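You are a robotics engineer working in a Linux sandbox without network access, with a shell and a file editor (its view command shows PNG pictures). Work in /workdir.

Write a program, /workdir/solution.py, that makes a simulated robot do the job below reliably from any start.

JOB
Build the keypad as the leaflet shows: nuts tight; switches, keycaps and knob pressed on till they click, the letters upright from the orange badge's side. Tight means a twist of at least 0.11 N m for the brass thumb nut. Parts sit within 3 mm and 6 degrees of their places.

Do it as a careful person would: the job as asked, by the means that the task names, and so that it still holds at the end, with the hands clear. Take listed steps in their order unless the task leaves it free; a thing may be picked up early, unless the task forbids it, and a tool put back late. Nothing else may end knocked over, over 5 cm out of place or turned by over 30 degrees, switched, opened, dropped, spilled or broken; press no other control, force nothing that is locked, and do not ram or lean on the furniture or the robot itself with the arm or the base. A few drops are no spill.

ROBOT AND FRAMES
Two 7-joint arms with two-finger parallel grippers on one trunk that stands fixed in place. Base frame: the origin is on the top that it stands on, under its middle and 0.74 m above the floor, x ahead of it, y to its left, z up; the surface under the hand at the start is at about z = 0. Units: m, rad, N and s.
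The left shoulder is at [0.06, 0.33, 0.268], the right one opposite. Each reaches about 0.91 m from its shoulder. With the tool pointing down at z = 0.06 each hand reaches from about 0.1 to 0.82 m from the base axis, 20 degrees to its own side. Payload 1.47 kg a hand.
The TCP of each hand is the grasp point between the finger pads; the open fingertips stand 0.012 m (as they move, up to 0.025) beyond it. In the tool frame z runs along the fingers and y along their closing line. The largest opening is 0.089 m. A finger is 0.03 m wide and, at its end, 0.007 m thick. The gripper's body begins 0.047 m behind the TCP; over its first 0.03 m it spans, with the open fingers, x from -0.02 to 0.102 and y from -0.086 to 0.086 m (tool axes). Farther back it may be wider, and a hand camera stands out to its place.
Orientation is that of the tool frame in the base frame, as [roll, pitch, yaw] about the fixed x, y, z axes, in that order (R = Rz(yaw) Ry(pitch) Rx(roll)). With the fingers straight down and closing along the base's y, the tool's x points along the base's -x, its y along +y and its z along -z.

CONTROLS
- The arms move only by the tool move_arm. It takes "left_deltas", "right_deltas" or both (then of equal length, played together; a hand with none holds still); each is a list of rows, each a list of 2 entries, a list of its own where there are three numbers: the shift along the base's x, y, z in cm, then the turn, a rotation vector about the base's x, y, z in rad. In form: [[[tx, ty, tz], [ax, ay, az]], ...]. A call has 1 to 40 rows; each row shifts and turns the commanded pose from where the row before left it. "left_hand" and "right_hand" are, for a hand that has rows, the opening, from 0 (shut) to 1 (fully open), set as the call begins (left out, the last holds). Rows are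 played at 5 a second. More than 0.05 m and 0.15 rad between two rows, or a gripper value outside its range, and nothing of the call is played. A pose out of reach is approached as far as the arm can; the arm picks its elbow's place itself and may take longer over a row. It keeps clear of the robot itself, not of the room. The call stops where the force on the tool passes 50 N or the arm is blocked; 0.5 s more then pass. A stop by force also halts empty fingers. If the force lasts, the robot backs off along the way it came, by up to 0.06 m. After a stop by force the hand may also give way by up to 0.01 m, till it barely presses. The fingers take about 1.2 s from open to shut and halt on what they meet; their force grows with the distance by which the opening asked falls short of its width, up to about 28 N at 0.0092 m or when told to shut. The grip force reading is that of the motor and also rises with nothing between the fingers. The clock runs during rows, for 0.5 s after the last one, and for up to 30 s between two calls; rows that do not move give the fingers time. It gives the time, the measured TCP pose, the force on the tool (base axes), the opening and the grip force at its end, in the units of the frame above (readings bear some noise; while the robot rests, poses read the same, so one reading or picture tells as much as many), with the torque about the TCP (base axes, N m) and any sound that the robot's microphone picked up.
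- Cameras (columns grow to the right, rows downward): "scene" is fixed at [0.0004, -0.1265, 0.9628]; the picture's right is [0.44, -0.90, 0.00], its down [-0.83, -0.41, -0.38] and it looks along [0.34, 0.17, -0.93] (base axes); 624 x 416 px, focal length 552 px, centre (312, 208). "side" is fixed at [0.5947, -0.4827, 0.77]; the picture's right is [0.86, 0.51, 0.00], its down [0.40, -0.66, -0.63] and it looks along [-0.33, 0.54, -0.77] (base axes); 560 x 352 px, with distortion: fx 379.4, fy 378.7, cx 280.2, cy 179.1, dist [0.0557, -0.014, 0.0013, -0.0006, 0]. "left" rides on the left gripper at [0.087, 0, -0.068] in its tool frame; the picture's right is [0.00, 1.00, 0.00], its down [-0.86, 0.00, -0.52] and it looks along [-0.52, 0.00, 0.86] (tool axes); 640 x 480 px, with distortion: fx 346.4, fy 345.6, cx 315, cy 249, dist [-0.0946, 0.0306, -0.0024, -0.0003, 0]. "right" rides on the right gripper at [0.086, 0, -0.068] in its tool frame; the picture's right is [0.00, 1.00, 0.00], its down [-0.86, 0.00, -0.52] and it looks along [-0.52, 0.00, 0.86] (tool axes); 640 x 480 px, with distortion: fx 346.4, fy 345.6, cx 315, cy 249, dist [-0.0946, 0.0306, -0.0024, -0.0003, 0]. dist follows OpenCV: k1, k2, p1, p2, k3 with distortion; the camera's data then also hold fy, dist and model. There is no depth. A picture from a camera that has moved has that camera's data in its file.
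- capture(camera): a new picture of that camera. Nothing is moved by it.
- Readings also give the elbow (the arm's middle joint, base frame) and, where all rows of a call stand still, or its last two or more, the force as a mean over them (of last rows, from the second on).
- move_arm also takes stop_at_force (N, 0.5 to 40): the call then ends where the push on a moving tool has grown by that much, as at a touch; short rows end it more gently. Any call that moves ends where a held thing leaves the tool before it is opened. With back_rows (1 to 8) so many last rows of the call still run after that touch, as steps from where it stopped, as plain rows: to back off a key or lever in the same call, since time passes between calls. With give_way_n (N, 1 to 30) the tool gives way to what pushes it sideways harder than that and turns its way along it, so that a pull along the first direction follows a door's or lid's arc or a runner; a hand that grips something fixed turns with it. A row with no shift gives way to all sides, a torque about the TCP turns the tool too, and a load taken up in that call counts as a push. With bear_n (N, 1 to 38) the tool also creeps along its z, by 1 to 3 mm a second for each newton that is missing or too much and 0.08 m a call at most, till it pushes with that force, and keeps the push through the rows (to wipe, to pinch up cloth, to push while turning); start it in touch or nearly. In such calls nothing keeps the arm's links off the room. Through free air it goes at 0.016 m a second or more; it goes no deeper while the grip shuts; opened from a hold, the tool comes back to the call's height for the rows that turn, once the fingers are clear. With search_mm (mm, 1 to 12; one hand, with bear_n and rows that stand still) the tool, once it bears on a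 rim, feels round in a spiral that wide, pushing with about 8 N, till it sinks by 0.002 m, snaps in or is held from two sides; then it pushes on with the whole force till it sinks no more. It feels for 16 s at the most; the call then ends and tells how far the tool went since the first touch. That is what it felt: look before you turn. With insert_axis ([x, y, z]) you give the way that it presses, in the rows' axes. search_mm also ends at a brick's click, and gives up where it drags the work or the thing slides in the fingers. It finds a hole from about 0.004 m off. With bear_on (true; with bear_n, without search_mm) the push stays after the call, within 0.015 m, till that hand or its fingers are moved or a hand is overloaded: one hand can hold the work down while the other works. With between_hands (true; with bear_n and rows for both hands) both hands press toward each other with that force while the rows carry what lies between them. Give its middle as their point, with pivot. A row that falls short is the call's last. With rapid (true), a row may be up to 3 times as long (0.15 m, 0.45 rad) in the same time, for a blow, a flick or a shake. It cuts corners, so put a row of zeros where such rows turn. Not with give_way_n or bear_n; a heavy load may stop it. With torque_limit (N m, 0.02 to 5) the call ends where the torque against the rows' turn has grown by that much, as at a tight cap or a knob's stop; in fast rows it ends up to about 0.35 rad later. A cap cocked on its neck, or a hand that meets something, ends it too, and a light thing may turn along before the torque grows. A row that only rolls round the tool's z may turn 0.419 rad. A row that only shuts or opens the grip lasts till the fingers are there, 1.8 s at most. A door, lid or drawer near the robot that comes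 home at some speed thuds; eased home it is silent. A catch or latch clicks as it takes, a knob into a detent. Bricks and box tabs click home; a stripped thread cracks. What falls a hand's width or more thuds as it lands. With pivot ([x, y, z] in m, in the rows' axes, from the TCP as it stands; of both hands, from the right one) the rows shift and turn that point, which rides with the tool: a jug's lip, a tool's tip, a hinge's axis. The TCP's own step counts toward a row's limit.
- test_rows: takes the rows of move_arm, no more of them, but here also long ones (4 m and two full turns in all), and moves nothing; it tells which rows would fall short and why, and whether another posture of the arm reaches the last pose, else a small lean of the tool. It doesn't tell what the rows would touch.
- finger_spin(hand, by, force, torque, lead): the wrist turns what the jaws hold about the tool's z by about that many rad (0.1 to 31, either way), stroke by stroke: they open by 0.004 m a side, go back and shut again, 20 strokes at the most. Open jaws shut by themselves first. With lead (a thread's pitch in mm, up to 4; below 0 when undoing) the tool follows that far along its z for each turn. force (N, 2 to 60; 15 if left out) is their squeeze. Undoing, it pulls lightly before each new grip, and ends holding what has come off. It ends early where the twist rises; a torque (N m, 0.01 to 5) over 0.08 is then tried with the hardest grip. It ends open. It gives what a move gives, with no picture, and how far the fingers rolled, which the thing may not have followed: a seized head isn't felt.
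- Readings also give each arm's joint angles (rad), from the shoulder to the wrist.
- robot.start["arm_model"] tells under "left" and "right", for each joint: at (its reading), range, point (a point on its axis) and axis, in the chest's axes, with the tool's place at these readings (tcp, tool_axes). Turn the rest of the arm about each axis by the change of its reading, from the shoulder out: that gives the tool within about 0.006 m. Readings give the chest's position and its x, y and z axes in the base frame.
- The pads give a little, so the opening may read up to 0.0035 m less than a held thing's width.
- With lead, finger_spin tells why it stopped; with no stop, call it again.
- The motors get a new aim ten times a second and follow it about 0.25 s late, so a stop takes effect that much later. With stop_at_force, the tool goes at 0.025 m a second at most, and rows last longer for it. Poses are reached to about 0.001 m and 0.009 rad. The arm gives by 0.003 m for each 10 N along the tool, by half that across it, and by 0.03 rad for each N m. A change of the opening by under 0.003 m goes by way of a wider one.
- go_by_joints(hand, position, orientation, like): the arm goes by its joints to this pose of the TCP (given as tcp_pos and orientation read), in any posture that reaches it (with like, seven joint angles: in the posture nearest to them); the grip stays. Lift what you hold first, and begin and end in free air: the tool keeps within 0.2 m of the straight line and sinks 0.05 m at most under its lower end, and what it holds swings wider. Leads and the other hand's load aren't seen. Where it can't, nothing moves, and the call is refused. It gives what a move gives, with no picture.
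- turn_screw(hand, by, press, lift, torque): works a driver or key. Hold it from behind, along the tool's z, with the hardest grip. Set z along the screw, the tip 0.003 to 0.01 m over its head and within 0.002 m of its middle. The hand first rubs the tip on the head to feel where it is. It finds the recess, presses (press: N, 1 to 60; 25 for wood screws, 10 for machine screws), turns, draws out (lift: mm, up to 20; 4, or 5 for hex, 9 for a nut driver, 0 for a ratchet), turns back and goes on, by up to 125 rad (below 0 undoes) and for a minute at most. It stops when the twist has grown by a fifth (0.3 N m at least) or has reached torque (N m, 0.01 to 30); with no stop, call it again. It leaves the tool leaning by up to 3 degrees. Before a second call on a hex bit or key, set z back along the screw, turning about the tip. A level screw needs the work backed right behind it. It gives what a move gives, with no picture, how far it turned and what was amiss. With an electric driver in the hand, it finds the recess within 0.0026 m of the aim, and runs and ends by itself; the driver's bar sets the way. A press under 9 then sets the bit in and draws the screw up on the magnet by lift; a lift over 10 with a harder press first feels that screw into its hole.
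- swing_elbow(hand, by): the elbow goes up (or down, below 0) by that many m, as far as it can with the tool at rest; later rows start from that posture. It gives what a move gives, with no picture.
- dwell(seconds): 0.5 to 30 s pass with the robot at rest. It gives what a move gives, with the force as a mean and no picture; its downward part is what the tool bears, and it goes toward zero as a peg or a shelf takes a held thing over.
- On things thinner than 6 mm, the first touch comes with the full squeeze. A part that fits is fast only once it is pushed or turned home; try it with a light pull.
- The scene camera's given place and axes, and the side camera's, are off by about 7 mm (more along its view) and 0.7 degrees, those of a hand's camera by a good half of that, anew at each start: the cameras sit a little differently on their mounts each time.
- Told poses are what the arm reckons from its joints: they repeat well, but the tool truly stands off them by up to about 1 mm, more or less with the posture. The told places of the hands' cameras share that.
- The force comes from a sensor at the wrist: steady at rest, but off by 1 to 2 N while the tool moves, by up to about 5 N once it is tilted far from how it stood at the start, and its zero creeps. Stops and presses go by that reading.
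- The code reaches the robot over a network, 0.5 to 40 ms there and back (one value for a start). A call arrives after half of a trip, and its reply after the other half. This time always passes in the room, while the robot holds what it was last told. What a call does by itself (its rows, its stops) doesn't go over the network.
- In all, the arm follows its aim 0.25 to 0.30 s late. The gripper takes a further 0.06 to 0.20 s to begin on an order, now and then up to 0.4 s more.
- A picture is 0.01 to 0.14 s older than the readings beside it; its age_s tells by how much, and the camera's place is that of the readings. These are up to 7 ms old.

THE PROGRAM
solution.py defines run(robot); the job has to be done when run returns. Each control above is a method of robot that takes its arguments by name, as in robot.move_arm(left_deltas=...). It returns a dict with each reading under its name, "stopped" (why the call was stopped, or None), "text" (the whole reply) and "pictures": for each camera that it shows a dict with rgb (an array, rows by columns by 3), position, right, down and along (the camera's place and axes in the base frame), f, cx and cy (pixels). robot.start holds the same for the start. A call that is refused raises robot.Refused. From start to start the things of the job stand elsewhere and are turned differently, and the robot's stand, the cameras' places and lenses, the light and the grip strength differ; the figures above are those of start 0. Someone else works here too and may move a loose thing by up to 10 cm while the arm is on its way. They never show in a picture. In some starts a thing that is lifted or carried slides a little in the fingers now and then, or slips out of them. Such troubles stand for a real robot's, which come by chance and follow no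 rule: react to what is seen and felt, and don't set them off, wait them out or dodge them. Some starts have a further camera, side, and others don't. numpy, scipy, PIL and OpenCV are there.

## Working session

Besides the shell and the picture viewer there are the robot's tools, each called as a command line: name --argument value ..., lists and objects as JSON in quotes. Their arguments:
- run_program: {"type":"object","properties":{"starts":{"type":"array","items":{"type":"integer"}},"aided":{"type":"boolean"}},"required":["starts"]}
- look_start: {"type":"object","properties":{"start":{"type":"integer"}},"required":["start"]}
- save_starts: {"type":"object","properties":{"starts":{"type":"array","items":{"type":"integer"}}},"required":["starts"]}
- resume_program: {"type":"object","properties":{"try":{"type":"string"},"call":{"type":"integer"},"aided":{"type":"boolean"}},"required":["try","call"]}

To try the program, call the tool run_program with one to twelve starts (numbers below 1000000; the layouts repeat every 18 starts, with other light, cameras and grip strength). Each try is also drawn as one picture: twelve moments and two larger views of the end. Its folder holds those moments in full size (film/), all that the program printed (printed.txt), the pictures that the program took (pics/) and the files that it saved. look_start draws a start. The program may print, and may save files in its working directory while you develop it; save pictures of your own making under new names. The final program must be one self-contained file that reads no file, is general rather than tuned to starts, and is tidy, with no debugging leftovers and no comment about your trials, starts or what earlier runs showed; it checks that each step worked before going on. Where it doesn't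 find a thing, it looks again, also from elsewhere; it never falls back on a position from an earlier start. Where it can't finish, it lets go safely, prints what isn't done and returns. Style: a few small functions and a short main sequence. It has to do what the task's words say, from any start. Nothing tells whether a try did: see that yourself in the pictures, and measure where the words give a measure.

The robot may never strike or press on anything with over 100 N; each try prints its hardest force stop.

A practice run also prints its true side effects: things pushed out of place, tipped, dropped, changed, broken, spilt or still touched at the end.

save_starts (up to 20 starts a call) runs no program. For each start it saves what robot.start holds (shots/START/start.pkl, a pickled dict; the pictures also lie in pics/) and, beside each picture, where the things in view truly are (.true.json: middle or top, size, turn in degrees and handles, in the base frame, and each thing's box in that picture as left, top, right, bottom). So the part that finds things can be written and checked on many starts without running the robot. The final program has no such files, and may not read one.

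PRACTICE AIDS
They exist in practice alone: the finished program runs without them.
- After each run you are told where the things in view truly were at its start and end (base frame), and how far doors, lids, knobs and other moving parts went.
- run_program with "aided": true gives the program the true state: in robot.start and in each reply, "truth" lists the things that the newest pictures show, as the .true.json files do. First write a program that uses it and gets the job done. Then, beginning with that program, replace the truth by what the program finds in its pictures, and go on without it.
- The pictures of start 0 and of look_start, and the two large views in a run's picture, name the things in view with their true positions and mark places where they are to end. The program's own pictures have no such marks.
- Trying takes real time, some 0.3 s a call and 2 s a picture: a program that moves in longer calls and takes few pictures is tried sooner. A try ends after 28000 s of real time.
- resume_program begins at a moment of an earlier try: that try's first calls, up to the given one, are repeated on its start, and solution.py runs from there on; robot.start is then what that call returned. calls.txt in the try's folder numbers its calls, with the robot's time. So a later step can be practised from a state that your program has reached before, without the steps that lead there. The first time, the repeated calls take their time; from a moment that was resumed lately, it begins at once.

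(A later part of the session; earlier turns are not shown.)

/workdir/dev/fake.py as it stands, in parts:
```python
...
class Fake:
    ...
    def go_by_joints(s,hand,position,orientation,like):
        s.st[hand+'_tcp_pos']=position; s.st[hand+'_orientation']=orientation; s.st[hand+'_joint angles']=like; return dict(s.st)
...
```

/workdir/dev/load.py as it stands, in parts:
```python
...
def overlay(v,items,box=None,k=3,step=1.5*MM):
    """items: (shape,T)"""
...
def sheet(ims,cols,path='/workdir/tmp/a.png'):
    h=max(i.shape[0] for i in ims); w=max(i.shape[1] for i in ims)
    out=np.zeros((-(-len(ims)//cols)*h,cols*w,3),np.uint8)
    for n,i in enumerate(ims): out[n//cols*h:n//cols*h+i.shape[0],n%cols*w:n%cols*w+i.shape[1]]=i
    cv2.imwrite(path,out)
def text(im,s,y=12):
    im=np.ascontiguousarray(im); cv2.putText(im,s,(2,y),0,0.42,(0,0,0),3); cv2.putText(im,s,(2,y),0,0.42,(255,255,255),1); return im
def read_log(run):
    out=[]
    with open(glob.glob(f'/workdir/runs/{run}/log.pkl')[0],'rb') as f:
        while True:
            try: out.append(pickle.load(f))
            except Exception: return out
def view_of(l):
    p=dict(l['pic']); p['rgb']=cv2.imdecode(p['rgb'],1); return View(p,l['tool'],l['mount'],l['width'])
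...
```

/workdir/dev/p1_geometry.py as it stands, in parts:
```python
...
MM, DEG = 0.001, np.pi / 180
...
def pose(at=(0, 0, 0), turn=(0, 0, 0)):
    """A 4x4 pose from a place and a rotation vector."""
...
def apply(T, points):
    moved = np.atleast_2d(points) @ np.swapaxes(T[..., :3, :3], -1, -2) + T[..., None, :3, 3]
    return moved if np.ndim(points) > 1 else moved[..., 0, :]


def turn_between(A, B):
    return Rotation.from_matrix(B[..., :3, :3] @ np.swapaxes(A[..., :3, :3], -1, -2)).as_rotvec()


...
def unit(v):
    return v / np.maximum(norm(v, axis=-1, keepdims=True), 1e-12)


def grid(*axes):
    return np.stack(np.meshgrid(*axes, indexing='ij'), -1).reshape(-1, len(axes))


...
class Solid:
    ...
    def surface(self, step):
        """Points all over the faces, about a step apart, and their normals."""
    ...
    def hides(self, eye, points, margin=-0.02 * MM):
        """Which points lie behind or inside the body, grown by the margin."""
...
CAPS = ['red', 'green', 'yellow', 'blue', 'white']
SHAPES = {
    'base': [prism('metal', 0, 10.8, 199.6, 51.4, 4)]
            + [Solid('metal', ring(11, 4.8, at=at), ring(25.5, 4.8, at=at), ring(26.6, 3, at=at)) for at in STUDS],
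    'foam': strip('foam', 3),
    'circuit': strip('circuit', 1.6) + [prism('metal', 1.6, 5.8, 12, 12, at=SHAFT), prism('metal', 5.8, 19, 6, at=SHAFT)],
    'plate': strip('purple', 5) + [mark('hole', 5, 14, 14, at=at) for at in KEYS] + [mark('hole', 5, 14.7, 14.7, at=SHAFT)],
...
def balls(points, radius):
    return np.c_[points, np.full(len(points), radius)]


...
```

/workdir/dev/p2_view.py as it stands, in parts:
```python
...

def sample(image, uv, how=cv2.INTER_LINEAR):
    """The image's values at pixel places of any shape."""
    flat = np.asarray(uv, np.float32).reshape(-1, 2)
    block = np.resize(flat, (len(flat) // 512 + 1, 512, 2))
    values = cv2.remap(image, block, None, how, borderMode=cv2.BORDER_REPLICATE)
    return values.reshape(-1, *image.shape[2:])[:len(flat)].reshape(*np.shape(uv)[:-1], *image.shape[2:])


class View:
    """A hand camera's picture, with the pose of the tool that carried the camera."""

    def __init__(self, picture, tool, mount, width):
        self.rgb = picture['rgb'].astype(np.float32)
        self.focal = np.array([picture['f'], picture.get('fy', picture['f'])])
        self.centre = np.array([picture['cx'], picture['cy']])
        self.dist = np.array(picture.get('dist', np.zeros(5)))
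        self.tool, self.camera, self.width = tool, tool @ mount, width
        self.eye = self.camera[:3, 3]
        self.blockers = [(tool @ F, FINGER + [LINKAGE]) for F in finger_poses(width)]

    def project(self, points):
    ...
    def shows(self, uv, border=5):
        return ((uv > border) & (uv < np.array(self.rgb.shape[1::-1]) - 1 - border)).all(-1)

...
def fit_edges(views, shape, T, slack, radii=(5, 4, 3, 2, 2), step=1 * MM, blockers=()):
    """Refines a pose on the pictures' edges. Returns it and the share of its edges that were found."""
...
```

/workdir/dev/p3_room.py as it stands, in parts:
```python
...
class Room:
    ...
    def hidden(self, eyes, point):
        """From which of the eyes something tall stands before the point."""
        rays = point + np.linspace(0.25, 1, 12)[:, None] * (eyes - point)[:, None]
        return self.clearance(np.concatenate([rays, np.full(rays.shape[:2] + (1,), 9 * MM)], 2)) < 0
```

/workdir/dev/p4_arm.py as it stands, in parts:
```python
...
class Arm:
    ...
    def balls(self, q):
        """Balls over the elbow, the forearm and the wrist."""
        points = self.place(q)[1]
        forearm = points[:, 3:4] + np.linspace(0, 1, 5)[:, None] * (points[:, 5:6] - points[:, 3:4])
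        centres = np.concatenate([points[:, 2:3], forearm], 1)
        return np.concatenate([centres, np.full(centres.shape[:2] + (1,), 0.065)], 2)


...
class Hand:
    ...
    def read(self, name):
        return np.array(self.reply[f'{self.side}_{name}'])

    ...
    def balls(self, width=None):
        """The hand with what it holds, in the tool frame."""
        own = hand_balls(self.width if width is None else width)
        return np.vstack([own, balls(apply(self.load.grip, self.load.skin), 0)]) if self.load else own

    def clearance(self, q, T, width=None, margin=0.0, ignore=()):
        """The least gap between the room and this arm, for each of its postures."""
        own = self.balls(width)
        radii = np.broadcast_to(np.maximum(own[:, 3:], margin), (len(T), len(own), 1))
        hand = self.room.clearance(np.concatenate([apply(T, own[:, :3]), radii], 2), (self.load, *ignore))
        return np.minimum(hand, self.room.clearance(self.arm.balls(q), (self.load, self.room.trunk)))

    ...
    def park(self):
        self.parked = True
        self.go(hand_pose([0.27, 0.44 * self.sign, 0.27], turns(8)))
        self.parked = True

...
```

```bash
cd /workdir; cat runs/018_start19/out.txt | grep -v picture | sed 's/Tz.* q //' | cut -c1-170 | head -70
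```

```text
  #1 mo l [299.9 299.9 300. ] yaw 0 lean -0  F[ 0.   0.  -0.1] [0.55, -0.88, -0.28, 2.5, -0.21, 1.51, -2.76] el 0.44 t 2/2/0  
  #2 mo r [ 317.  -288.5  306.2] yaw 0 lean -1  F[ 0.1 -0.2  0. ] [1.05, -0.99, -0.55, 2.44, -0.46, 1.59, -2.44] el -0.54 t 6/5/0 stopped in row 4 (right hand): the arm w
  #3 go l [269.5 440.5 269.6] yaw 45 lean 0  F[-0.3 -0.2  0.1] [-0.42, -0.87, -0.05, 2.61, -0.03, 1.4, -2.8] el 0.25 t 8/8/0  ['hardest press of base, trunk or arm so far
  #4 go r [ 270.3 -440.3  269.4] yaw -90 lean 0  F[ 0.5 -0.2  0.1] [-0.49, -0.87, 0.0, 2.61, 0.0, 1.4, -2.06] el -0.24 t 10/11/0  ['hardest press of base, trunk or arm so
  #5 go l [299.9  89.5 270. ] yaw 0 lean 0  F[ 0.1 -0.1  0.1] [0.79, -0.47, -0.0, 2.36, -0.0, 1.25, -2.35] el 0.39 t 12/13/0  ['hardest press of base, trunk or arm so far
  #6 mo l [300.1  89.8 269.9] yaw 0 lean -0 {'left_hand': 0.247} F[ 0.   0.1 -0.1] [0.79, -0.47, -0.0, 2.37, -0.0, 1.25, -2.35] el 0.39 t 14/15/0  ['hardest press of base
  #8 mo l [300.1  89.8 269.9] yaw 0 lean -0 {'left_hand': 0.562} F[0.  0.  0.1] [0.79, -0.47, -0.0, 2.37, -0.0, 1.25, -2.35] el 0.39 t 16/18/0  ['hardest press of base, t
  #10 mo l [300.1  89.8 269.8] yaw 0 lean -0 {'left_hand': 1.0} F[ 0.  -0.1  0.2] [0.79, -0.47, -0.0, 2.37, -0.0, 1.25, -2.35] el 0.39 t 17/20/1  ['hardest press of base,
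mount [1.9 1.6 4.3] 0.39 529
  #13 go l [299.6 300.2 270. ] yaw 20 lean -0  F[0.1 0.1 0.1] [0.16, -0.85, -0.03, 2.6, -0.02, 1.39, -2.65] el 0.36 t 19/25/1  ['hardest press of base, trunk or arm so fa
  #15 go l [279.8 360.  269.7] yaw -180 lean 0  F[0.  0.  0.3] [-0.13, -0.93, -0.0, 2.64, -0.0, 1.44, -0.13] el 0.30 t 23/32/1  ['hardest press of base, trunk or arm so f
  #17 go l [229.1  99.6 270.4] yaw -180 lean 0  F[0.  0.1 0.1] [0.9, -0.67, 0.04, 2.5, 0.02, 1.31, 0.92] el 0.44 t 25/37/1  ['hardest press of base, trunk or arm so far: 
  #19 go l [269.4 439.7 269.9] yaw -90 lean -0  F[ 0.  -0.1  0.2] [-0.49, -0.87, 0.0, 2.61, 0.0, 1.4, 1.09] el 0.24 t 27/41/1  ['hardest press of base, trunk or arm so fa
  #20 go r [299.6 -89.5 269.5] yaw 0 lean 0  F[ 0.2 -0.1  0. ] [0.79, -0.47, -0.0, 2.37, 0.0, 1.25, -2.36] el -0.39 t 30/44/1  ['hardest press of base, trunk or arm so fa
  #21 mo r [299.8 -89.9 270.6] yaw -0 lean 0 {'right_hand': 0.247} F[ 0.  -0.1 -0.1] [0.79, -0.47, -0.0, 2.37, 0.0, 1.25, -2.35] el -0.39 t 31/45/1  ['hardest press of ba
  #23 mo r [299.7 -89.9 270.6] yaw -0 lean 0 {'right_hand': 0.562} F[ 0.5 -0.3 -0.2] [0.79, -0.47, -0.0, 2.37, 0.0, 1.25, -2.35] el -0.39 t 33/48/1  ['hardest press of ba
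  #25 mo r [299.7 -89.9 270.5] yaw -0 lean 0 {'right_hand': 1.0} F[ 0.6 -0.4  0. ] [0.79, -0.47, -0.0, 2.37, 0.0, 1.25, -2.35] el -0.39 t 34/51/1  ['hardest press of base
mount [-3.8 -1.3  0.6] 0.31 503
  #28 go r [ 299.9 -300.5  269.9] yaw -20 lean 0  F[ 0.6 -0.3 -0.1] [0.16, -0.85, -0.03, 2.6, -0.01, 1.39, -2.65] el -0.36 t 36/56/1  ['hardest press of base, trunk or ar
  #30 go r [ 280.  -360.1  269.8] yaw -180 lean 0  F[ 0.3 -0.3 -0.2] [-0.13, -0.93, -0.01, 2.64, -0.0, 1.44, -0.13] el -0.30 t 40/61/1  ['hardest press of base, trunk or 
  #32 go r [230.1 -99.6 270.3] yaw -180 lean 0  F[ 0.2 -0.1  0.2] [0.9, -0.67, 0.03, 2.5, 0.02, 1.31, 0.91] el -0.44 t 42/65/2  ['hardest press of base, trunk or arm so f
PART key switch [0.151, 0.352, 0.008] 106.0 0
  #34 go r [ 269.8 -440.3  269.8] yaw 90 lean -0  F[ 0.  -0.1  0.1] [-0.49, -0.87, 0.0, 2.61, 0.0, 1.4, 1.09] el -0.24 t 44/69/2  ['hardest press of base, trunk or arm so
  #35 go_by_joints l REFUSED [163.  342.9  36.3] [0.22, -0.31, 0.0, 3.03, -0.21, 1.02, 3.0] it found no way there; nothing moved
  #36 go l [190.5 327.1  35.6] yaw -30 lean 35  F[-0.1  0.3 -0.3] [0.22, -0.19, 0.04, 2.93, -0.17, 1.0, 3.01] el 0.33 t 47/72/2  ['hardest press of base, trunk or arm so 
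  #38 go l [172.5 366.4  88.6] yaw -150 lean -20  F[ 0.  -0.1 -0.2] [-0.39, -0.85, -0.01, 3.1, 0.04, 1.24, 0.11] el 0.26 t 51/78/2  ['hardest press of base, trunk or arm 
PART switch plate [0.335, 0.288, 0.02] 0.0 0
  #40 go l [346.  290.  131.8] yaw -180 lean -0  F[-0.3  0.1  0.1] [0.13, -0.5, 0.01, 2.8, 0.01, 0.84, 0.14] el 0.34 t 53/81/2  ['hardest press of base, trunk or arm so f
  #42 go l [331.3 277.6 131.7] yaw 60 lean -0  F[ 0.  -0.1  0. ] [0.21, -0.56, -0.02, 2.84, -0.01, 0.85, -1.9] el 0.35 t 56/86/2  ['hardest press of base, trunk or arm so
PART key switch [0.18, 0.274, 0.007] 159.0 99
  #44 go l [186.5 271.6  37.7] yaw -0 lean 20  F[ 0.2  0.  -0.2] [0.32, -0.5, -0.03, 3.1, 0.11, 0.87, -2.93] el 0.36 t 58/90/2  ['hardest press of base, trunk or arm so f
  #46 go l [202.6 263.2 144.8] yaw -210 lean 0  F[ 0.2  0.1 -0.1] [0.43, -1.31, 0.0, 3.11, 0.0, 1.34, -0.1] el 0.44 t 62/96/2  ['hardest press of base, trunk or arm so fa
PART brass thumb nut [0.235, 0.215, 0.014] 73.0 0
  #48 go l [247.7 232.7  63.7] yaw 60 lean -0  F[0.  0.1 0. ] [0.49, -0.65, -0.01, 3.13, -0.01, 0.67, -1.61] el 0.39 t 65/100/2  ['hardest press of base, trunk or arm so 
  #50 go l [233.3 192.4  63.5] yaw -90 lean -0  F[0.  0.3 0. ] [0.63, -0.6, 0.06, 3.1, 0.05, 0.64, 2.21] el 0.40 t 70/107/2  ['hardest press of base, trunk or arm so far:
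PART brass thumb nut [0.147, 0.194, 0.006] 110.0 0
  #52 go l [141.8 188.5  36.6] yaw -120 lean 20  F[ 0.   0.2 -0.3] [1.26, -0.48, 0.06, 3.11, -0.31, 0.78, 2.61] el 0.41 t 72/111/2  ['hardest press of base, trunk or arm 
  #54 go l [145.1 197.2  60.6] yaw -210 lean -20  F[-0.3  0.   0. ] [0.85, -0.52, 0.02, 3.03, 0.15, 0.97, 0.23] el 0.40 t 75/116/2  ['hardest press of base, trunk or arm 
PART foam strip [0.413, 0.12, 0.019] -90.0 0
  #56 go l [423.9 116.7 130.2] yaw -210 lean -0  F[0.2 0.1 0. ] [0.56, -0.02, -0.03, 2.36, 0.0, 0.8, 0.0] el 0.31 t 77/120/2  ['hardest press of base, trunk or arm so far
  #58 go l [404.6 113.1 130.7] yaw 30 lean -0  F[-0.1  0.   0. ] [0.59, -0.06, -0.03, 2.42, -0.0, 0.79, -2.05] el 0.31 t 80/124/2  ['hardest press of base, trunk or arm s
PART key switch [0.135, 0.081, 0.008] -162.0 0
  #60 go l [156.4  79.4  57.8] yaw 0 lean 0  F[0. 0. 0.] [1.2, -0.33, 0.01, 2.95, 0.0, 0.53, -1.94] el 0.37 t 82/127/2  ['hardest press of base, trunk or arm so far: 185 
  #62 go l [125.7 100.7  58.2] yaw -240 lean -0  F[-0.1  0.   0. ] [1.27, -0.47, 0.03, 3.05, 0.02, 0.56, 0.22] el 0.41 t 85/132/3  ['hardest press of base, trunk or arm s
PART green keycap [0.259, 0.077, 0.014] -16.0 0
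  #64 go l [241.5  89.6  63.6] yaw -210 lean 0  F[-0.3 -0.1 -0.3] [0.92, -0.23, 0.01, 2.84, 0.01, 0.54, 0.39] el 0.34 t 86/135/3  ['hardest press of base, trunk or arm so
  #66 go l [257.2  55.2  64. ] yaw -90 lean 0  F[ 0.1  0.4 -0.1] [0.9, -0.11, 0.05, 2.71, 0.01, 0.54, 2.51] el 0.31 t 90/141/3  ['hardest press of base, trunk or arm so f
PART keypad base [0.271, -0.022, 0.022] -159.0 0
  #68 go l [269.3 440.5 270.3] yaw 0 lean -0  F[ 0.   0.3 -0.2] [-0.5, -0.87, 0.01, 2.61, 0.01, 1.4, 2.64] el 0.24 t 92/146/3  ['hardest press of base, trunk or arm so fa
  #69 go r [277.  -25.4 131.8] yaw -180 lean 0  F[ 0.  -0.4  0. ] [0.91, -0.18, 0.04, 2.53, 0.01, 0.79, 0.95] el -0.33 t 95/149/3  ['hardest press of base, trunk or arm s
  #71 go r [271.5 -14.4 131.6] yaw -60 lean 0  F[ 0.1  0.  -0.1] [0.98, -0.16, 0.0, 2.51, 0.0, 0.78, -1.12] el -0.32 t 98/152/3  ['hardest press of base, trunk or arm so 
PART keypad circuit board [0.413, -0.1, 0.027] -90.0 0
  #73 go r [416.5 -92.5 136.7] yaw -90 lean 0  F[ 0.1 -0.2 -0.1] [0.75, -0.01, -0.17, 2.34, 0.0, 0.82, -0.99] el -0.30 t 100/156/3  ['hardest press of base, trunk or arm 
  #75 go r [ 416.4 -106.7  136.7] yaw -210 lean 0  F[0.1 0.  0. ] [0.67, -0.04, -0.11, 2.36, -0.01, 0.81, 1.09] el -0.31 t 104/161/3  ['hardest press of base, trunk or ar
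PART red keycap [0.193, -0.157, 0.011] 125.0 27
  #77 go r [ 168.2 -146.9   59.1] yaw -210 lean 0  F[ 0.1 -0.4 -0.2] [1.04, -0.62, -0.0, 3.13, -0.01, 0.63, 1.57] el -0.44 t 106/165/3  ['hardest press of base, trunk or 
  #79 go r [ 210.  -177.4   59.5] yaw -60 lean 0  F[ 0.  -0.1  0. ] [0.81, -0.62, -0.03, 3.13, -0.02, 0.63, -1.3] el -0.42 t 111/171/3  ['hardest press of base, trunk or 
PART key switch [0.324, -0.159, 0.016] 18.0 0
  #81 go r [ 327.4 -185.4   64.3] yaw -90 lean 0  F[ 0.  -0.2  0.3] [0.5, -0.23, -0.0, 2.83, -0.0, 0.53, -1.08] el -0.34 t 113/175/3  ['hardest press of base, trunk or ar
  #83 go r [ 299.3 -149.    63.9] yaw -210 lean 0  F[ 0.3 -0.3 -0.2] [0.59, -0.24, 0.07, 2.84, 0.03, 0.54, 1.15] el -0.34 t 116/180/3  ['hardest press of base, trunk or a
PART yellow keycap [0.132, -0.19, 0.006] -134.0 0
  #85 go r [ 123.3 -183.2   34. ] yaw -240 lean 20  F[-0.1 -0.4  0. ] [1.38, -0.45, 0.03, 3.1, -0.3, 0.79, 2.69] el -0.41 t 119/184/3  ['hardest press of base, trunk or a
  #87 go r [ 126.8 -197.4   60.4] yaw -150 lean -20  F[-1.  -0.9 -0.7] [0.91, -0.59, 0.02, 3.07, 0.18, 0.99, 0.28] el -0.42 t 122/190/3  ['hardest press of base, trunk or
PART blue keycap [0.256, -0.212, 0.014] -123.0 0
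  #89 go r [ 230.7 -202.4   61.6] yaw -210 lean -0  F[-0.3 -0.3  0.1] [0.62, -0.63, 0.03, 3.13, 0.03, 0.65, 1.15] el -0.40 t 124/194/3  ['hardest press of base, trunk or 
  #91 go r [ 259.5 -238.7   62.5] yaw -90 lean 0  F[-0.2  0.3 -0.1] [0.44, -0.59, -0.02, 3.1, -0.02, 0.63, -1.14] el -0.38 t 128/198/3  ['hardest press of base, trunk or 
PART white keycap [0.294, -0.294, 0.006] 95.0 0
  #93 go r [ 284.2 -318.9   54.4] yaw -120 lean 0  F[0.1 0.  0.2] [0.06, -0.52, -0.02, 3.1, -0.01, 0.57, -0.99] el -0.34 t 129/201/3  ['hardest press of base, trunk or ar
  #95 go r [ 320.3 -291.    54.7] yaw 0 lean 0  F[ 0.  -0.4 -0.1] [0.17, -0.34, -0.02, 2.97, -0.02, 0.52, -2.98] el -0.34 t 132/206/4  ['hardest press of base, trunk or a
PART key switch [0.255, -0.3, 0.008] 19.0 0
```

```bash
cd /workdir
python3 - <<'E'
s=open('/workdir/dev/p4_arm.py').read()
s=s.replace("""        centres = np.concatenate([points[:, 2:3], forearm], 1)
        return np.concatenate([centres, np.full(centres.shape[:2] + (1,), 0.065)], 2)""","""        return balls(forearm, [0.105, 0.08, 0.065, 0.06, 0.06])""")
s=s.replace("""        radii = np.broadcast_to(np.maximum(own[:, 3:], margin), (len(T), len(own), 1))
        hand = self.room.clearance(np.concatenate([apply(T, own[:, :3]), radii], 2), (self.load, *ignore))""","""        hand = self.room.clearance(balls(apply(T, own[:, :3]), np.maximum(own[:, 3], margin)), (self.load, *ignore))""")
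open('/workdir/dev/p4_arm.py','w').write(s)
s=open('/workdir/dev/p1_geometry.py').read()
s=s.replace("""    return np.c_[points, np.full(len(points), radius)]""","""    return np.concatenate([points, np.broadcast_to(radius, points.shape[:-1])[..., None]], -1)""")
open('/workdir/dev/p1_geometry.py','w').write(s)
s=open('/workdir/dev/p3_room.py').read()
s=s.replace("self.clearance(np.concatenate([rays, np.full(rays.shape[:2] + (1,), 9 * MM)], 2)) < 0","self.clearance(balls(rays, 9 * MM)) < 0")
open('/workdir/dev/p3_room.py','w').write(s)
E
cat > dev/t.py <<'E'
exec(open('/workdir/dev/load.py').read())
ims=[]
for s in (19,21,25,26,29,30,34,35):
    L=read_log(f'018_start{s}')
    row=[]
    for l in L:
        t=l['tag']
        if isinstance(t,dict) and max(t['size'])<0.05 and (t['tilt']>5 or 'knob' in t['name'] or (('nut' in t['name'] or 'white' in t['name'] or 'yellow' in t['name']) and s%3!=1)):
            v=view_of(l); c=v.project(np.array(t['centre']))
            im=overlay(v,[],(c[0]-50,c[1]-50,c[0]+50,c[1]+50),k=2)
            ims.append(text(im,f"{s} {t['name'][:8]} {t['tilt']}"))
print(len(ims)); sheet(ims[:63],9)
E
python3 dev/t.py
```

```text
60
```

View /workdir/tmp/a.png

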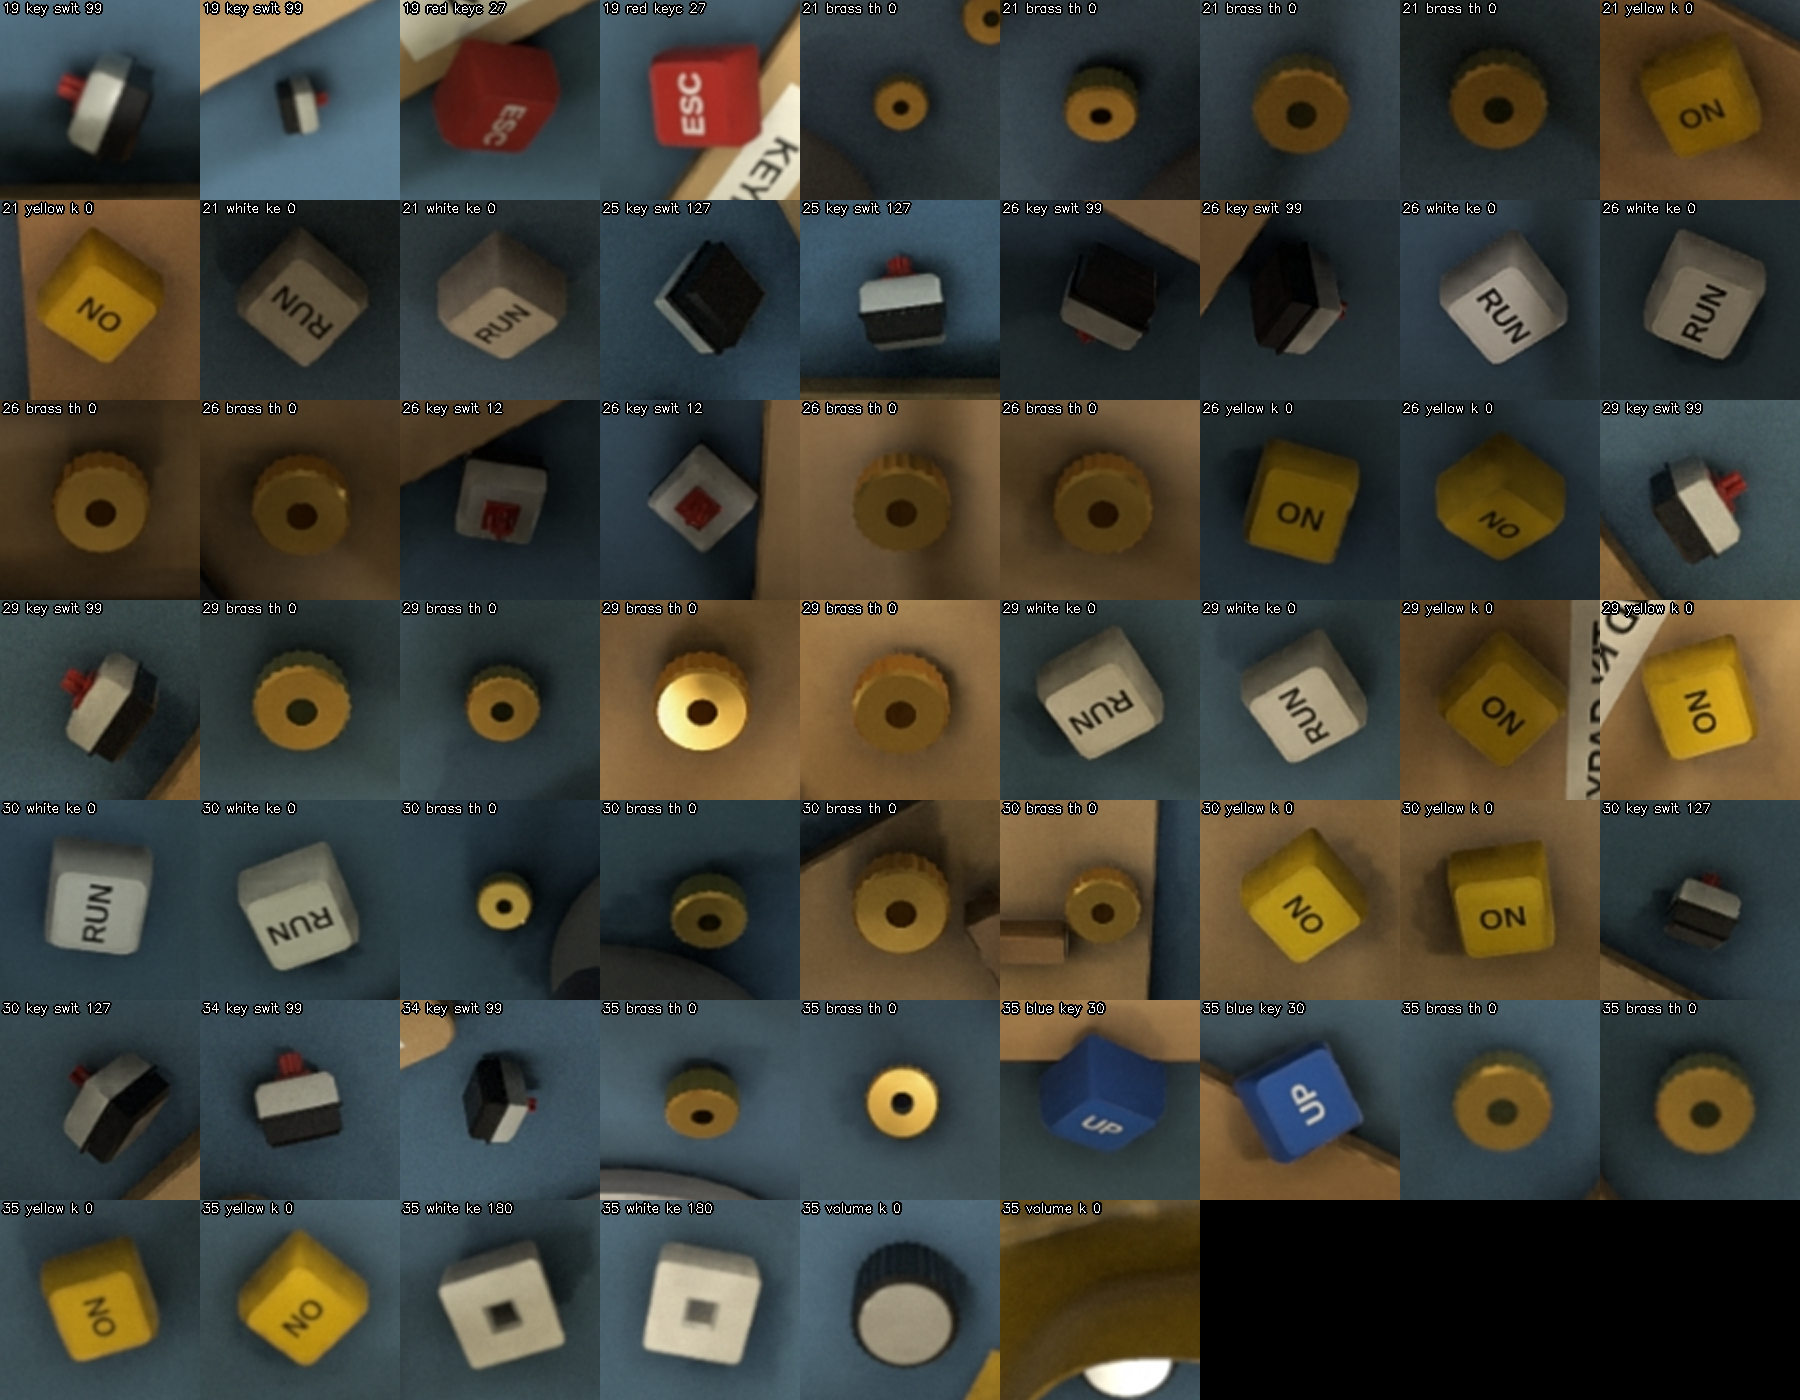

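```bash
cd /workdir; cat > dev/lab.py <<'E'
exec(open('/workdir/dev/load.py').read())
KIND={'keypad base':'base','foam strip':'foam','keypad circuit board':'circuit','switch plate':'plate','brass thumb nut':'nut','key switch':'switch','volume knob':'knob',**{c+' keycap':c for c in CAPS}}
def true_pose(t): return pose([*t['centre'][:2],t['foot_top_z'][0]],t['yaw']*DEG*Z)
def board_of(L):
    f=[t for l in L for t in (l['truth'] or []) if 'foam' in t['name']][0]['centre']
    return pose([f[0]-0.09,f[1]-0.07,0],-90*DEG*Z)
RUNS=[f'018_start{s}' for s in (19,21,25,26,29,30,34,35)]
E
cat > dev/t.py <<'E'
exec(open('/workdir/dev/lab.py').read())
M=np.array([[1/3,1,-0.5],[1/3,0,1],[1/3,-1,-0.5]])
for r in RUNS:
    L=read_log(r); B=board_of(L)
    wood=apply(B,np.c_[grid(np.linspace(-.2,.26,20),np.linspace(-.11,.05,8)),np.full(160,0.008)])
    mat=apply(B,np.c_[np.vstack([grid(np.linspace(-.2,.2,20),np.linspace(-.2,-.14,4)),grid([-.32,-.3,.3,.32],np.linspace(-.1,.1,10))]),np.zeros(120)])
    for cam in ('left','right'):
        out=[]
        for l in L:
            if l['cam']!=cam or l['tag']=='finger': continue
            v=view_of(l); t=np.log(v.rgb+6)@M; row=[]
            for P in (mat,wood):
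                uv=v.project(P); ok=v.shows(uv)&(uv[:,1]<310)
                row.append(np.median(sample(t.astype(np.float32),uv[ok]),0) if ok.sum()>12 else np.full(3,np.nan))
            out.append(np.r_[row[0],row[1],row[1]-row[0],l['tag']=='survey'])
        out=np.array(out); s=out[:,-1]>0
        print(r[-2:],cam[0],'survey',np.nanmedian(out[s,:9],0).round(2),'close',np.nanmedian(out[~s,:6],0).round(2),np.nanstd(out[~s,:6],0).round(2))
E
python3 dev/t.py 2>/dev/null
```

```text
19 l survey [ 4.85 -0.4   0.08  5.09  0.59  0.11  0.24  0.98  0.03] close [ 4.68 -0.39  0.08  4.99  0.6   0.1 ] [0.16 0.02 0.   0.09 0.03 0.01]
19 r survey [ 4.78 -0.41  0.08  5.12  0.57  0.1   0.36  0.96  0.02] close [ 4.75 -0.4   0.08  5.05  0.58  0.11] [0.23 0.03 0.02 0.08 0.01 0.  ]
21 l survey [ 4.57 -0.34  0.05  4.79  0.67  0.08  0.26  1.01  0.03] close [ 4.44 -0.33  0.06  4.76  0.67  0.08] [0.07 0.01 0.   0.09 0.03 0.01]
21 r survey [ 4.46 -0.26  0.05  4.69  0.74  0.08  0.24  0.98  0.02] close [ 4.34 -0.25  0.06  4.64  0.75  0.08] [0.24 0.04 0.01 0.16 0.04 0.01]
25 l survey [ 4.63 -0.5   0.08  4.88  0.51  0.11  0.25  1.01  0.03] close [ 4.57 -0.49  0.08  4.85  0.52  0.1 ] [0.14 0.   0.   0.12 0.02 0.01]
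25 r survey [ 4.46 -0.45  0.07  4.72  0.55  0.1   0.29  0.99  0.02] close [ 4.37 -0.44  0.07  4.71  0.56  0.1 ] [0.32 0.04 0.02 0.13 0.03 0.01]
26 l survey [ 4.43 -0.39  0.05  4.74  0.61  0.07  0.31  1.    0.02] close [ 4.21 -0.36  0.06  4.66  0.62  0.07] [0.18 0.03 0.01 0.14 0.03 0.01]
26 r survey [ 4.36 -0.4   0.06  4.8   0.58  0.08  0.39  0.98  0.02] close [ 4.44 -0.41  0.06  4.64  0.59  0.08] [0.19 0.03 0.01 0.18 0.04 0.01]
29 l survey [ 4.75 -0.32  0.08  5.06  0.67  0.11  0.29  0.99  0.03] close [ 4.56 -0.29  0.09  4.93  0.68  0.11] [0.09 0.03 0.01 0.08 0.03 0.01]
29 r survey [ 4.53 -0.3   0.08  4.92  0.67  0.11  0.37  0.96  0.02] close [ 4.51 -0.28  0.08  4.85  0.68  0.11] [0.19 0.03 0.01 0.1  0.01 0.01]
30 l survey [ 4.49 -0.48  0.08  4.8   0.52  0.1   0.32  1.    0.02] close [ 4.31 -0.44  0.09  4.76  0.53  0.1 ] [0.13 0.03 0.01 0.09 0.03 0.01]
30 r survey [ 4.3  -0.39  0.24  4.83  0.59  0.1   0.54  0.99 -0.15] close [ 4.26 -0.35  0.09  4.72  0.62  0.1 ] [0.1  0.02 0.09 0.1  0.02 0.  ]
34 l survey [ 4.46 -0.39  0.08  4.72  0.63  0.11  0.26  1.02  0.03] close [ 4.48 -0.38  0.08  4.75  0.61  0.1 ] [0.06 0.01 0.   0.06 0.03 0.01]
34 r survey [ 4.56 -0.38  0.08  4.86  0.61  0.1   0.33  0.98  0.02] close [ 4.47 -0.38  0.08  4.72  0.62  0.1 ] [0.2  0.02 0.   0.16 0.11 0.02]
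35 l survey [ 4.62 -0.32  0.07  4.92  0.67  0.1   0.31  0.99  0.03] close [ 4.64 -0.31  0.07  4.83  0.68  0.1 ] [0.11 0.02 0.   0.11 0.02 0.01]
35 r survey [ 4.69 -0.36  0.07  5.07  0.6   0.1   0.41  0.96  0.02] close [ 4.57 -0.36  0.08  5.03  0.62  0.11] [0.2  0.03 0.01 0.18 0.04 0.01]
```

```bash
cd /workdir; python3 - <<'E'
s=open('/workdir/dev/p2_view.py').read()
s=s.replace('''class View:
    """A hand camera's picture, with the pose of the tool that carried the camera."""
''','''def even_tones(rgb):
    """Log brightness, warmth and greenness, with the light evened out by way of the mat and the wood in view."""
    tones = np.log(rgb + 6) @ np.float32([[1 / 3, 1, -0.5], [1 / 3, 0, 1], [1 / 3, -1, -0.5]])
    light = 0
    for tone in (MAT, WOOD):
        off = tones[::4, ::4] - np.float32(tone)
        light += np.dstack([off, np.ones_like(off[..., 0])]) * np.exp(-((off / [0.9, 0.2, 0.06]) ** 4).sum(2, keepdims=True))
    light = cv2.GaussianBlur(light, (0, 0), 3) + 0.05 * cv2.GaussianBlur(light, (0, 0), 12) + 0.005 * light.mean((0, 1))
    return tones - cv2.resize(np.float32(light[..., :3] / (light[..., 3:] + 1e-9)), rgb.shape[1::-1])


class View:
    """A hand camera's picture, with the pose of the tool that carried the camera."""
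''')
s=s.replace("self.rgb = picture['rgb'].astype(np.float32)\n","self.rgb = picture['rgb'].astype(np.float32)\n        self.tones = even_tones(self.rgb)\n")
s=s.replace("def sample(","MAT, WOOD = (4.55, -0.38, 0.075), (4.85, 0.61, 0.1)\n\n\ndef sample(")
open('/workdir/dev/p2_view.py','w').write(s)
E
cat > dev/t.py <<'E'
exec(open('/workdir/dev/lab.py').read())
from collections import defaultdict
S=defaultdict(list); ims=[]; FIT={}
for r in RUNS:
    L=read_log(r); SV=[view_of(l) for l in L if l['tag']=='survey']
    C=[l for l in L if isinstance(l['tag'],dict)]
    for a,b in zip(C[::2],C[1::2]):
        t=a['tag']; assert t==b['tag']
        if t['tilt']>1: continue
        k=KIND[t['name']]; T=true_pose(t); V=[view_of(a),view_of(b)]
        if k in('base',): pass
        T2,q=fit_edges(V,SHAPES[k],T,[2*MM,2*MM,1*MM,0.004,0.004,0.03],(5,4,3,2,2),0.7*MM if max(t['size'])<0.05 else 2*MM)
        d=(T2[:3,3]-T[:3,3])*1e3
        FIT.setdefault(k,[]).append(np.r_[d,turn_between(T,T2)[2]/DEG,q])
        if norm(d)>3 or q<0.3: continue
        for v in V+SV:
            e=apply(inv(T2),v.eye)
            for s in SHAPES[k]:
                p,n=s.surface(1.5*MM if max(t['size'])<0.05 else 4*MM)
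                ok=(n*unit(e-p)).sum(1)>np.random.rand(len(p))
                for o in SHAPES[k]:
                    if o is not s: ok&=~o.hides(e,p,0.1*MM if o.half.min()<1e-4 else -0.02*MM)
                W=apply(T2,p); uv=v.project(W); ok&=v.shows(uv)
                for B,sol in v.blockers:
                    for o in sol: ok&=~o.hides(apply(inv(B),v.eye),apply(inv(B),W),2*MM)
                if v not in V: ok&=np.random.rand(len(p))<0.25
                if ok.any(): S[s.paint+('/'+k if s.paint in('hole','black','metal') else '')].append(sample(v.tones,uv[ok]))
    B=board_of(L)
    for v in SV[::2]:
        for nm,P in (('wood',apply(B,np.c_[grid(np.linspace(-.2,.26,20),np.linspace(-.11,.05,8)),np.full(160,0.008)])),('mat',apply(B,np.c_[grid(np.linspace(-.2,.2,20),np.linspace(-.2,-.14,4)),np.zeros(80)])),('paper',apply(B,np.c_[grid(np.linspace(-.2,.1,20),np.linspace(.2,.25,4)),np.full(80,.08)]))):
            uv=v.project(P); ok=v.shows(uv)&(uv[:,1]<310)
            if ok.any(): S[nm].append(sample(v.tones,uv[ok]))
for k,f in FIT.items(): f=np.array(f); print(k,len(f),'med',np.median(f,0).round(2),'mad',(1.48*np.median(np.abs(f-np.median(f,0)),0)).round(2),'minq',f[:,4].min().round(2))
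S={k:np.vstack(v) for k,v in S.items()}; pickle.dump(S,open('tmp/tones.pkl','wb'))
import matplotlib; matplotlib.use('Agg'); import matplotlib.pyplot as plt
fig,ax=plt.subplots(6,8,figsize=(19,13)); ax=ax.ravel()
for i,(k,x) in enumerate(sorted(S.items())):
    x=x[np.random.permutation(len(x))[:2500]]
    ax[2*i].scatter(x[:,1],x[:,0],s=1); ax[2*i].set(xlim=(-1.6,2.2),ylim=(2.5,6.3),title=k+' L/warm'); ax[2*i+1].scatter(x[:,1],x[:,2],s=1,c='r'); ax[2*i+1].set(xlim=(-1.6,2.2),ylim=(-0.9,0.9),title='green/warm'); ax[2*i].grid(); ax[2*i+1].grid()
plt.tight_layout(); plt.savefig('tmp/a.png',dpi=90)
E
time python3 dev/t.py
```

```text
switch 33 med [0.07 0.02 0.47 0.09 0.85] mad [0.36 0.34 0.48 0.39 0.03] minq 0.65
plate 8 med [ 0.04 -0.08 -0.08 -0.02  0.91] mad [0.32 0.15 0.41 0.05 0.04] minq 0.83
nut 16 med [-0.06  0.12  0.05 -0.03  0.78] mad [0.2  0.31 0.34 0.16 0.09] minq 0.65
foam 8 med [ 0.09 -0.11 -0.18  0.04  0.87] mad [0.13 0.27 0.4  0.07 0.07] minq 0.79
green 8 med [ 0.06 -0.   -0.29 -0.01  0.91] mad [0.18 0.36 0.44 0.25 0.04] minq 0.86
base 8 med [ 0.1   0.02 -0.15 -0.06  0.82] mad [0.43 0.23 0.38 0.18 0.04] minq 0.67
circuit 5 med [-0.03  0.09 -0.75  0.04  0.86] mad [0.24 0.56 0.35 0.03 0.05] minq 0.77
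yellow 8 med [-0.01  0.15 -0.27  0.29  0.89] mad [0.3  0.15 0.21 0.32 0.04] minq 0.75
blue 7 med [ 0.03  0.31 -0.48  0.07  0.9 ] mad [0.19 0.17 0.06 0.34 0.07] minq 0.84
white 7 med [-0.25 -0.27 -0.37 -0.22  0.87] mad [0.2  0.13 0.29 0.07 0.05] minq 0.03
red 7 med [ 0.05 -0.13 -0.24  0.08  0.91] mad [0.42 0.06 0.26 0.14 0.07] minq 0.82
knob 1 med [ 0.39 -0.08  0.64 -0.01  0.38] mad [0. 0. 0. 0. 0.] minq 0.38Traceback (most recent call last):
  File "/workdir/dev/t.py", line 35, in <module>
    import matplotlib; matplotlib.use('Agg'); import matplotlib.pyplot as plt
    ^^^^^^^^^^^^^^^^^
ModuleNotFoundError: No module named 'matplotlib'

real	0m18.255s
user	0m17.925s
sys	0m0.376s
```

```bash
cd /workdir; cat > dev/t2.py <<'E'
exec(open('/workdir/dev/lab.py').read())
S=pickle.load(open('tmp/tones.pkl','rb')); ims=[]
for k,x in sorted(S.items()):
    for ax,rng in ((0,(2.5,6.3)),(2,(-0.9,0.9))):
        H=np.histogram2d(-x[:,ax],x[:,1],(190,230),((-rng[1],-rng[0]),(-1.8,2.8)))[0]
        im=np.uint8(255-255*np.clip(np.log1p(H)/np.log1p(H.max()*0.5),0,1)); im=cv2.cvtColor(im,cv2.COLOR_GRAY2BGR)
        for g in (-1,0,1,2): im[::3,int((g+1.8)*50)]=(255,100,100)
        for g in ((3,4,5,6) if ax==0 else (-0.5,0,0.5)): im[int((rng[1]-g)/(rng[1]-rng[0])*190),::3]=(255,100,100)
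        im[:,0]=0; im[0]=0
        ims.append(text(im,k+(' L' if ax==0 else ' G')))
    print(k,len(x),np.median(x,0).round(2),(np.diff(np.percentile(x,[16,84],axis=0),axis=0)[0]/2).round(2))
sheet(ims,8)
E
python3 dev/t2.py
```

```text
black/knob 235 [3.9  0.03 0.08] [0.33 1.05 0.25]
black/switch 1086 [3.79 0.21 0.09] [0.51 0.53 0.05]
blue 3323 [ 4.52 -0.91 -0.01] [0.35 0.32 0.03]
brass 4922 [4.59 1.01 0.27] [0.34 0.33 0.07]
circuit 5940 [ 4.18 -0.34  0.73] [0.23 0.25 0.22]
foam 9818 [4.14 0.06 0.03] [0.13 0.05 0.02]
green 3751 [ 4.42 -0.12  0.68] [0.33 0.19 0.17]
grey 8019 [5.08 0.17 0.04] [0.26 0.09 0.02]
hole/circuit 23 [3.24 0.32 0.42] [0.58 0.3  0.22]
hole/foam 43 [3.16 0.34 0.06] [0.68 0.21 0.04]
hole/nut 441 [3.63 1.4  0.38] [0.42 0.57 0.13]
hole/plate 1752 [4.11 0.47 0.02] [0.58 0.3  0.21]
mat 873 [ 4.57 -0.38  0.07] [0.02 0.01 0.01]
metal/base 15111 [5.17 0.09 0.04] [0.31 0.04 0.01]
metal/circuit 174 [4.46 0.16 0.17] [0.42 0.11 0.18]
purple 9649 [ 4.79 -0.24 -0.36] [0.22 0.04 0.04]
red 3178 [ 4.36  1.21 -0.4 ] [0.36 0.3  0.14]
silver 220 [5.05 0.21 0.07] [0.63 0.53 0.15]
stem 1587 [ 4.41  1.02 -0.31] [0.44 0.49 0.18]
white 2627 [5.08 0.13 0.05] [0.41 0.09 0.01]
wood 3270 [4.87 0.6  0.1 ] [0.06 0.03 0.01]
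yellow 3608 [4.59 1.62 0.59] [0.31 0.38 0.17]
```

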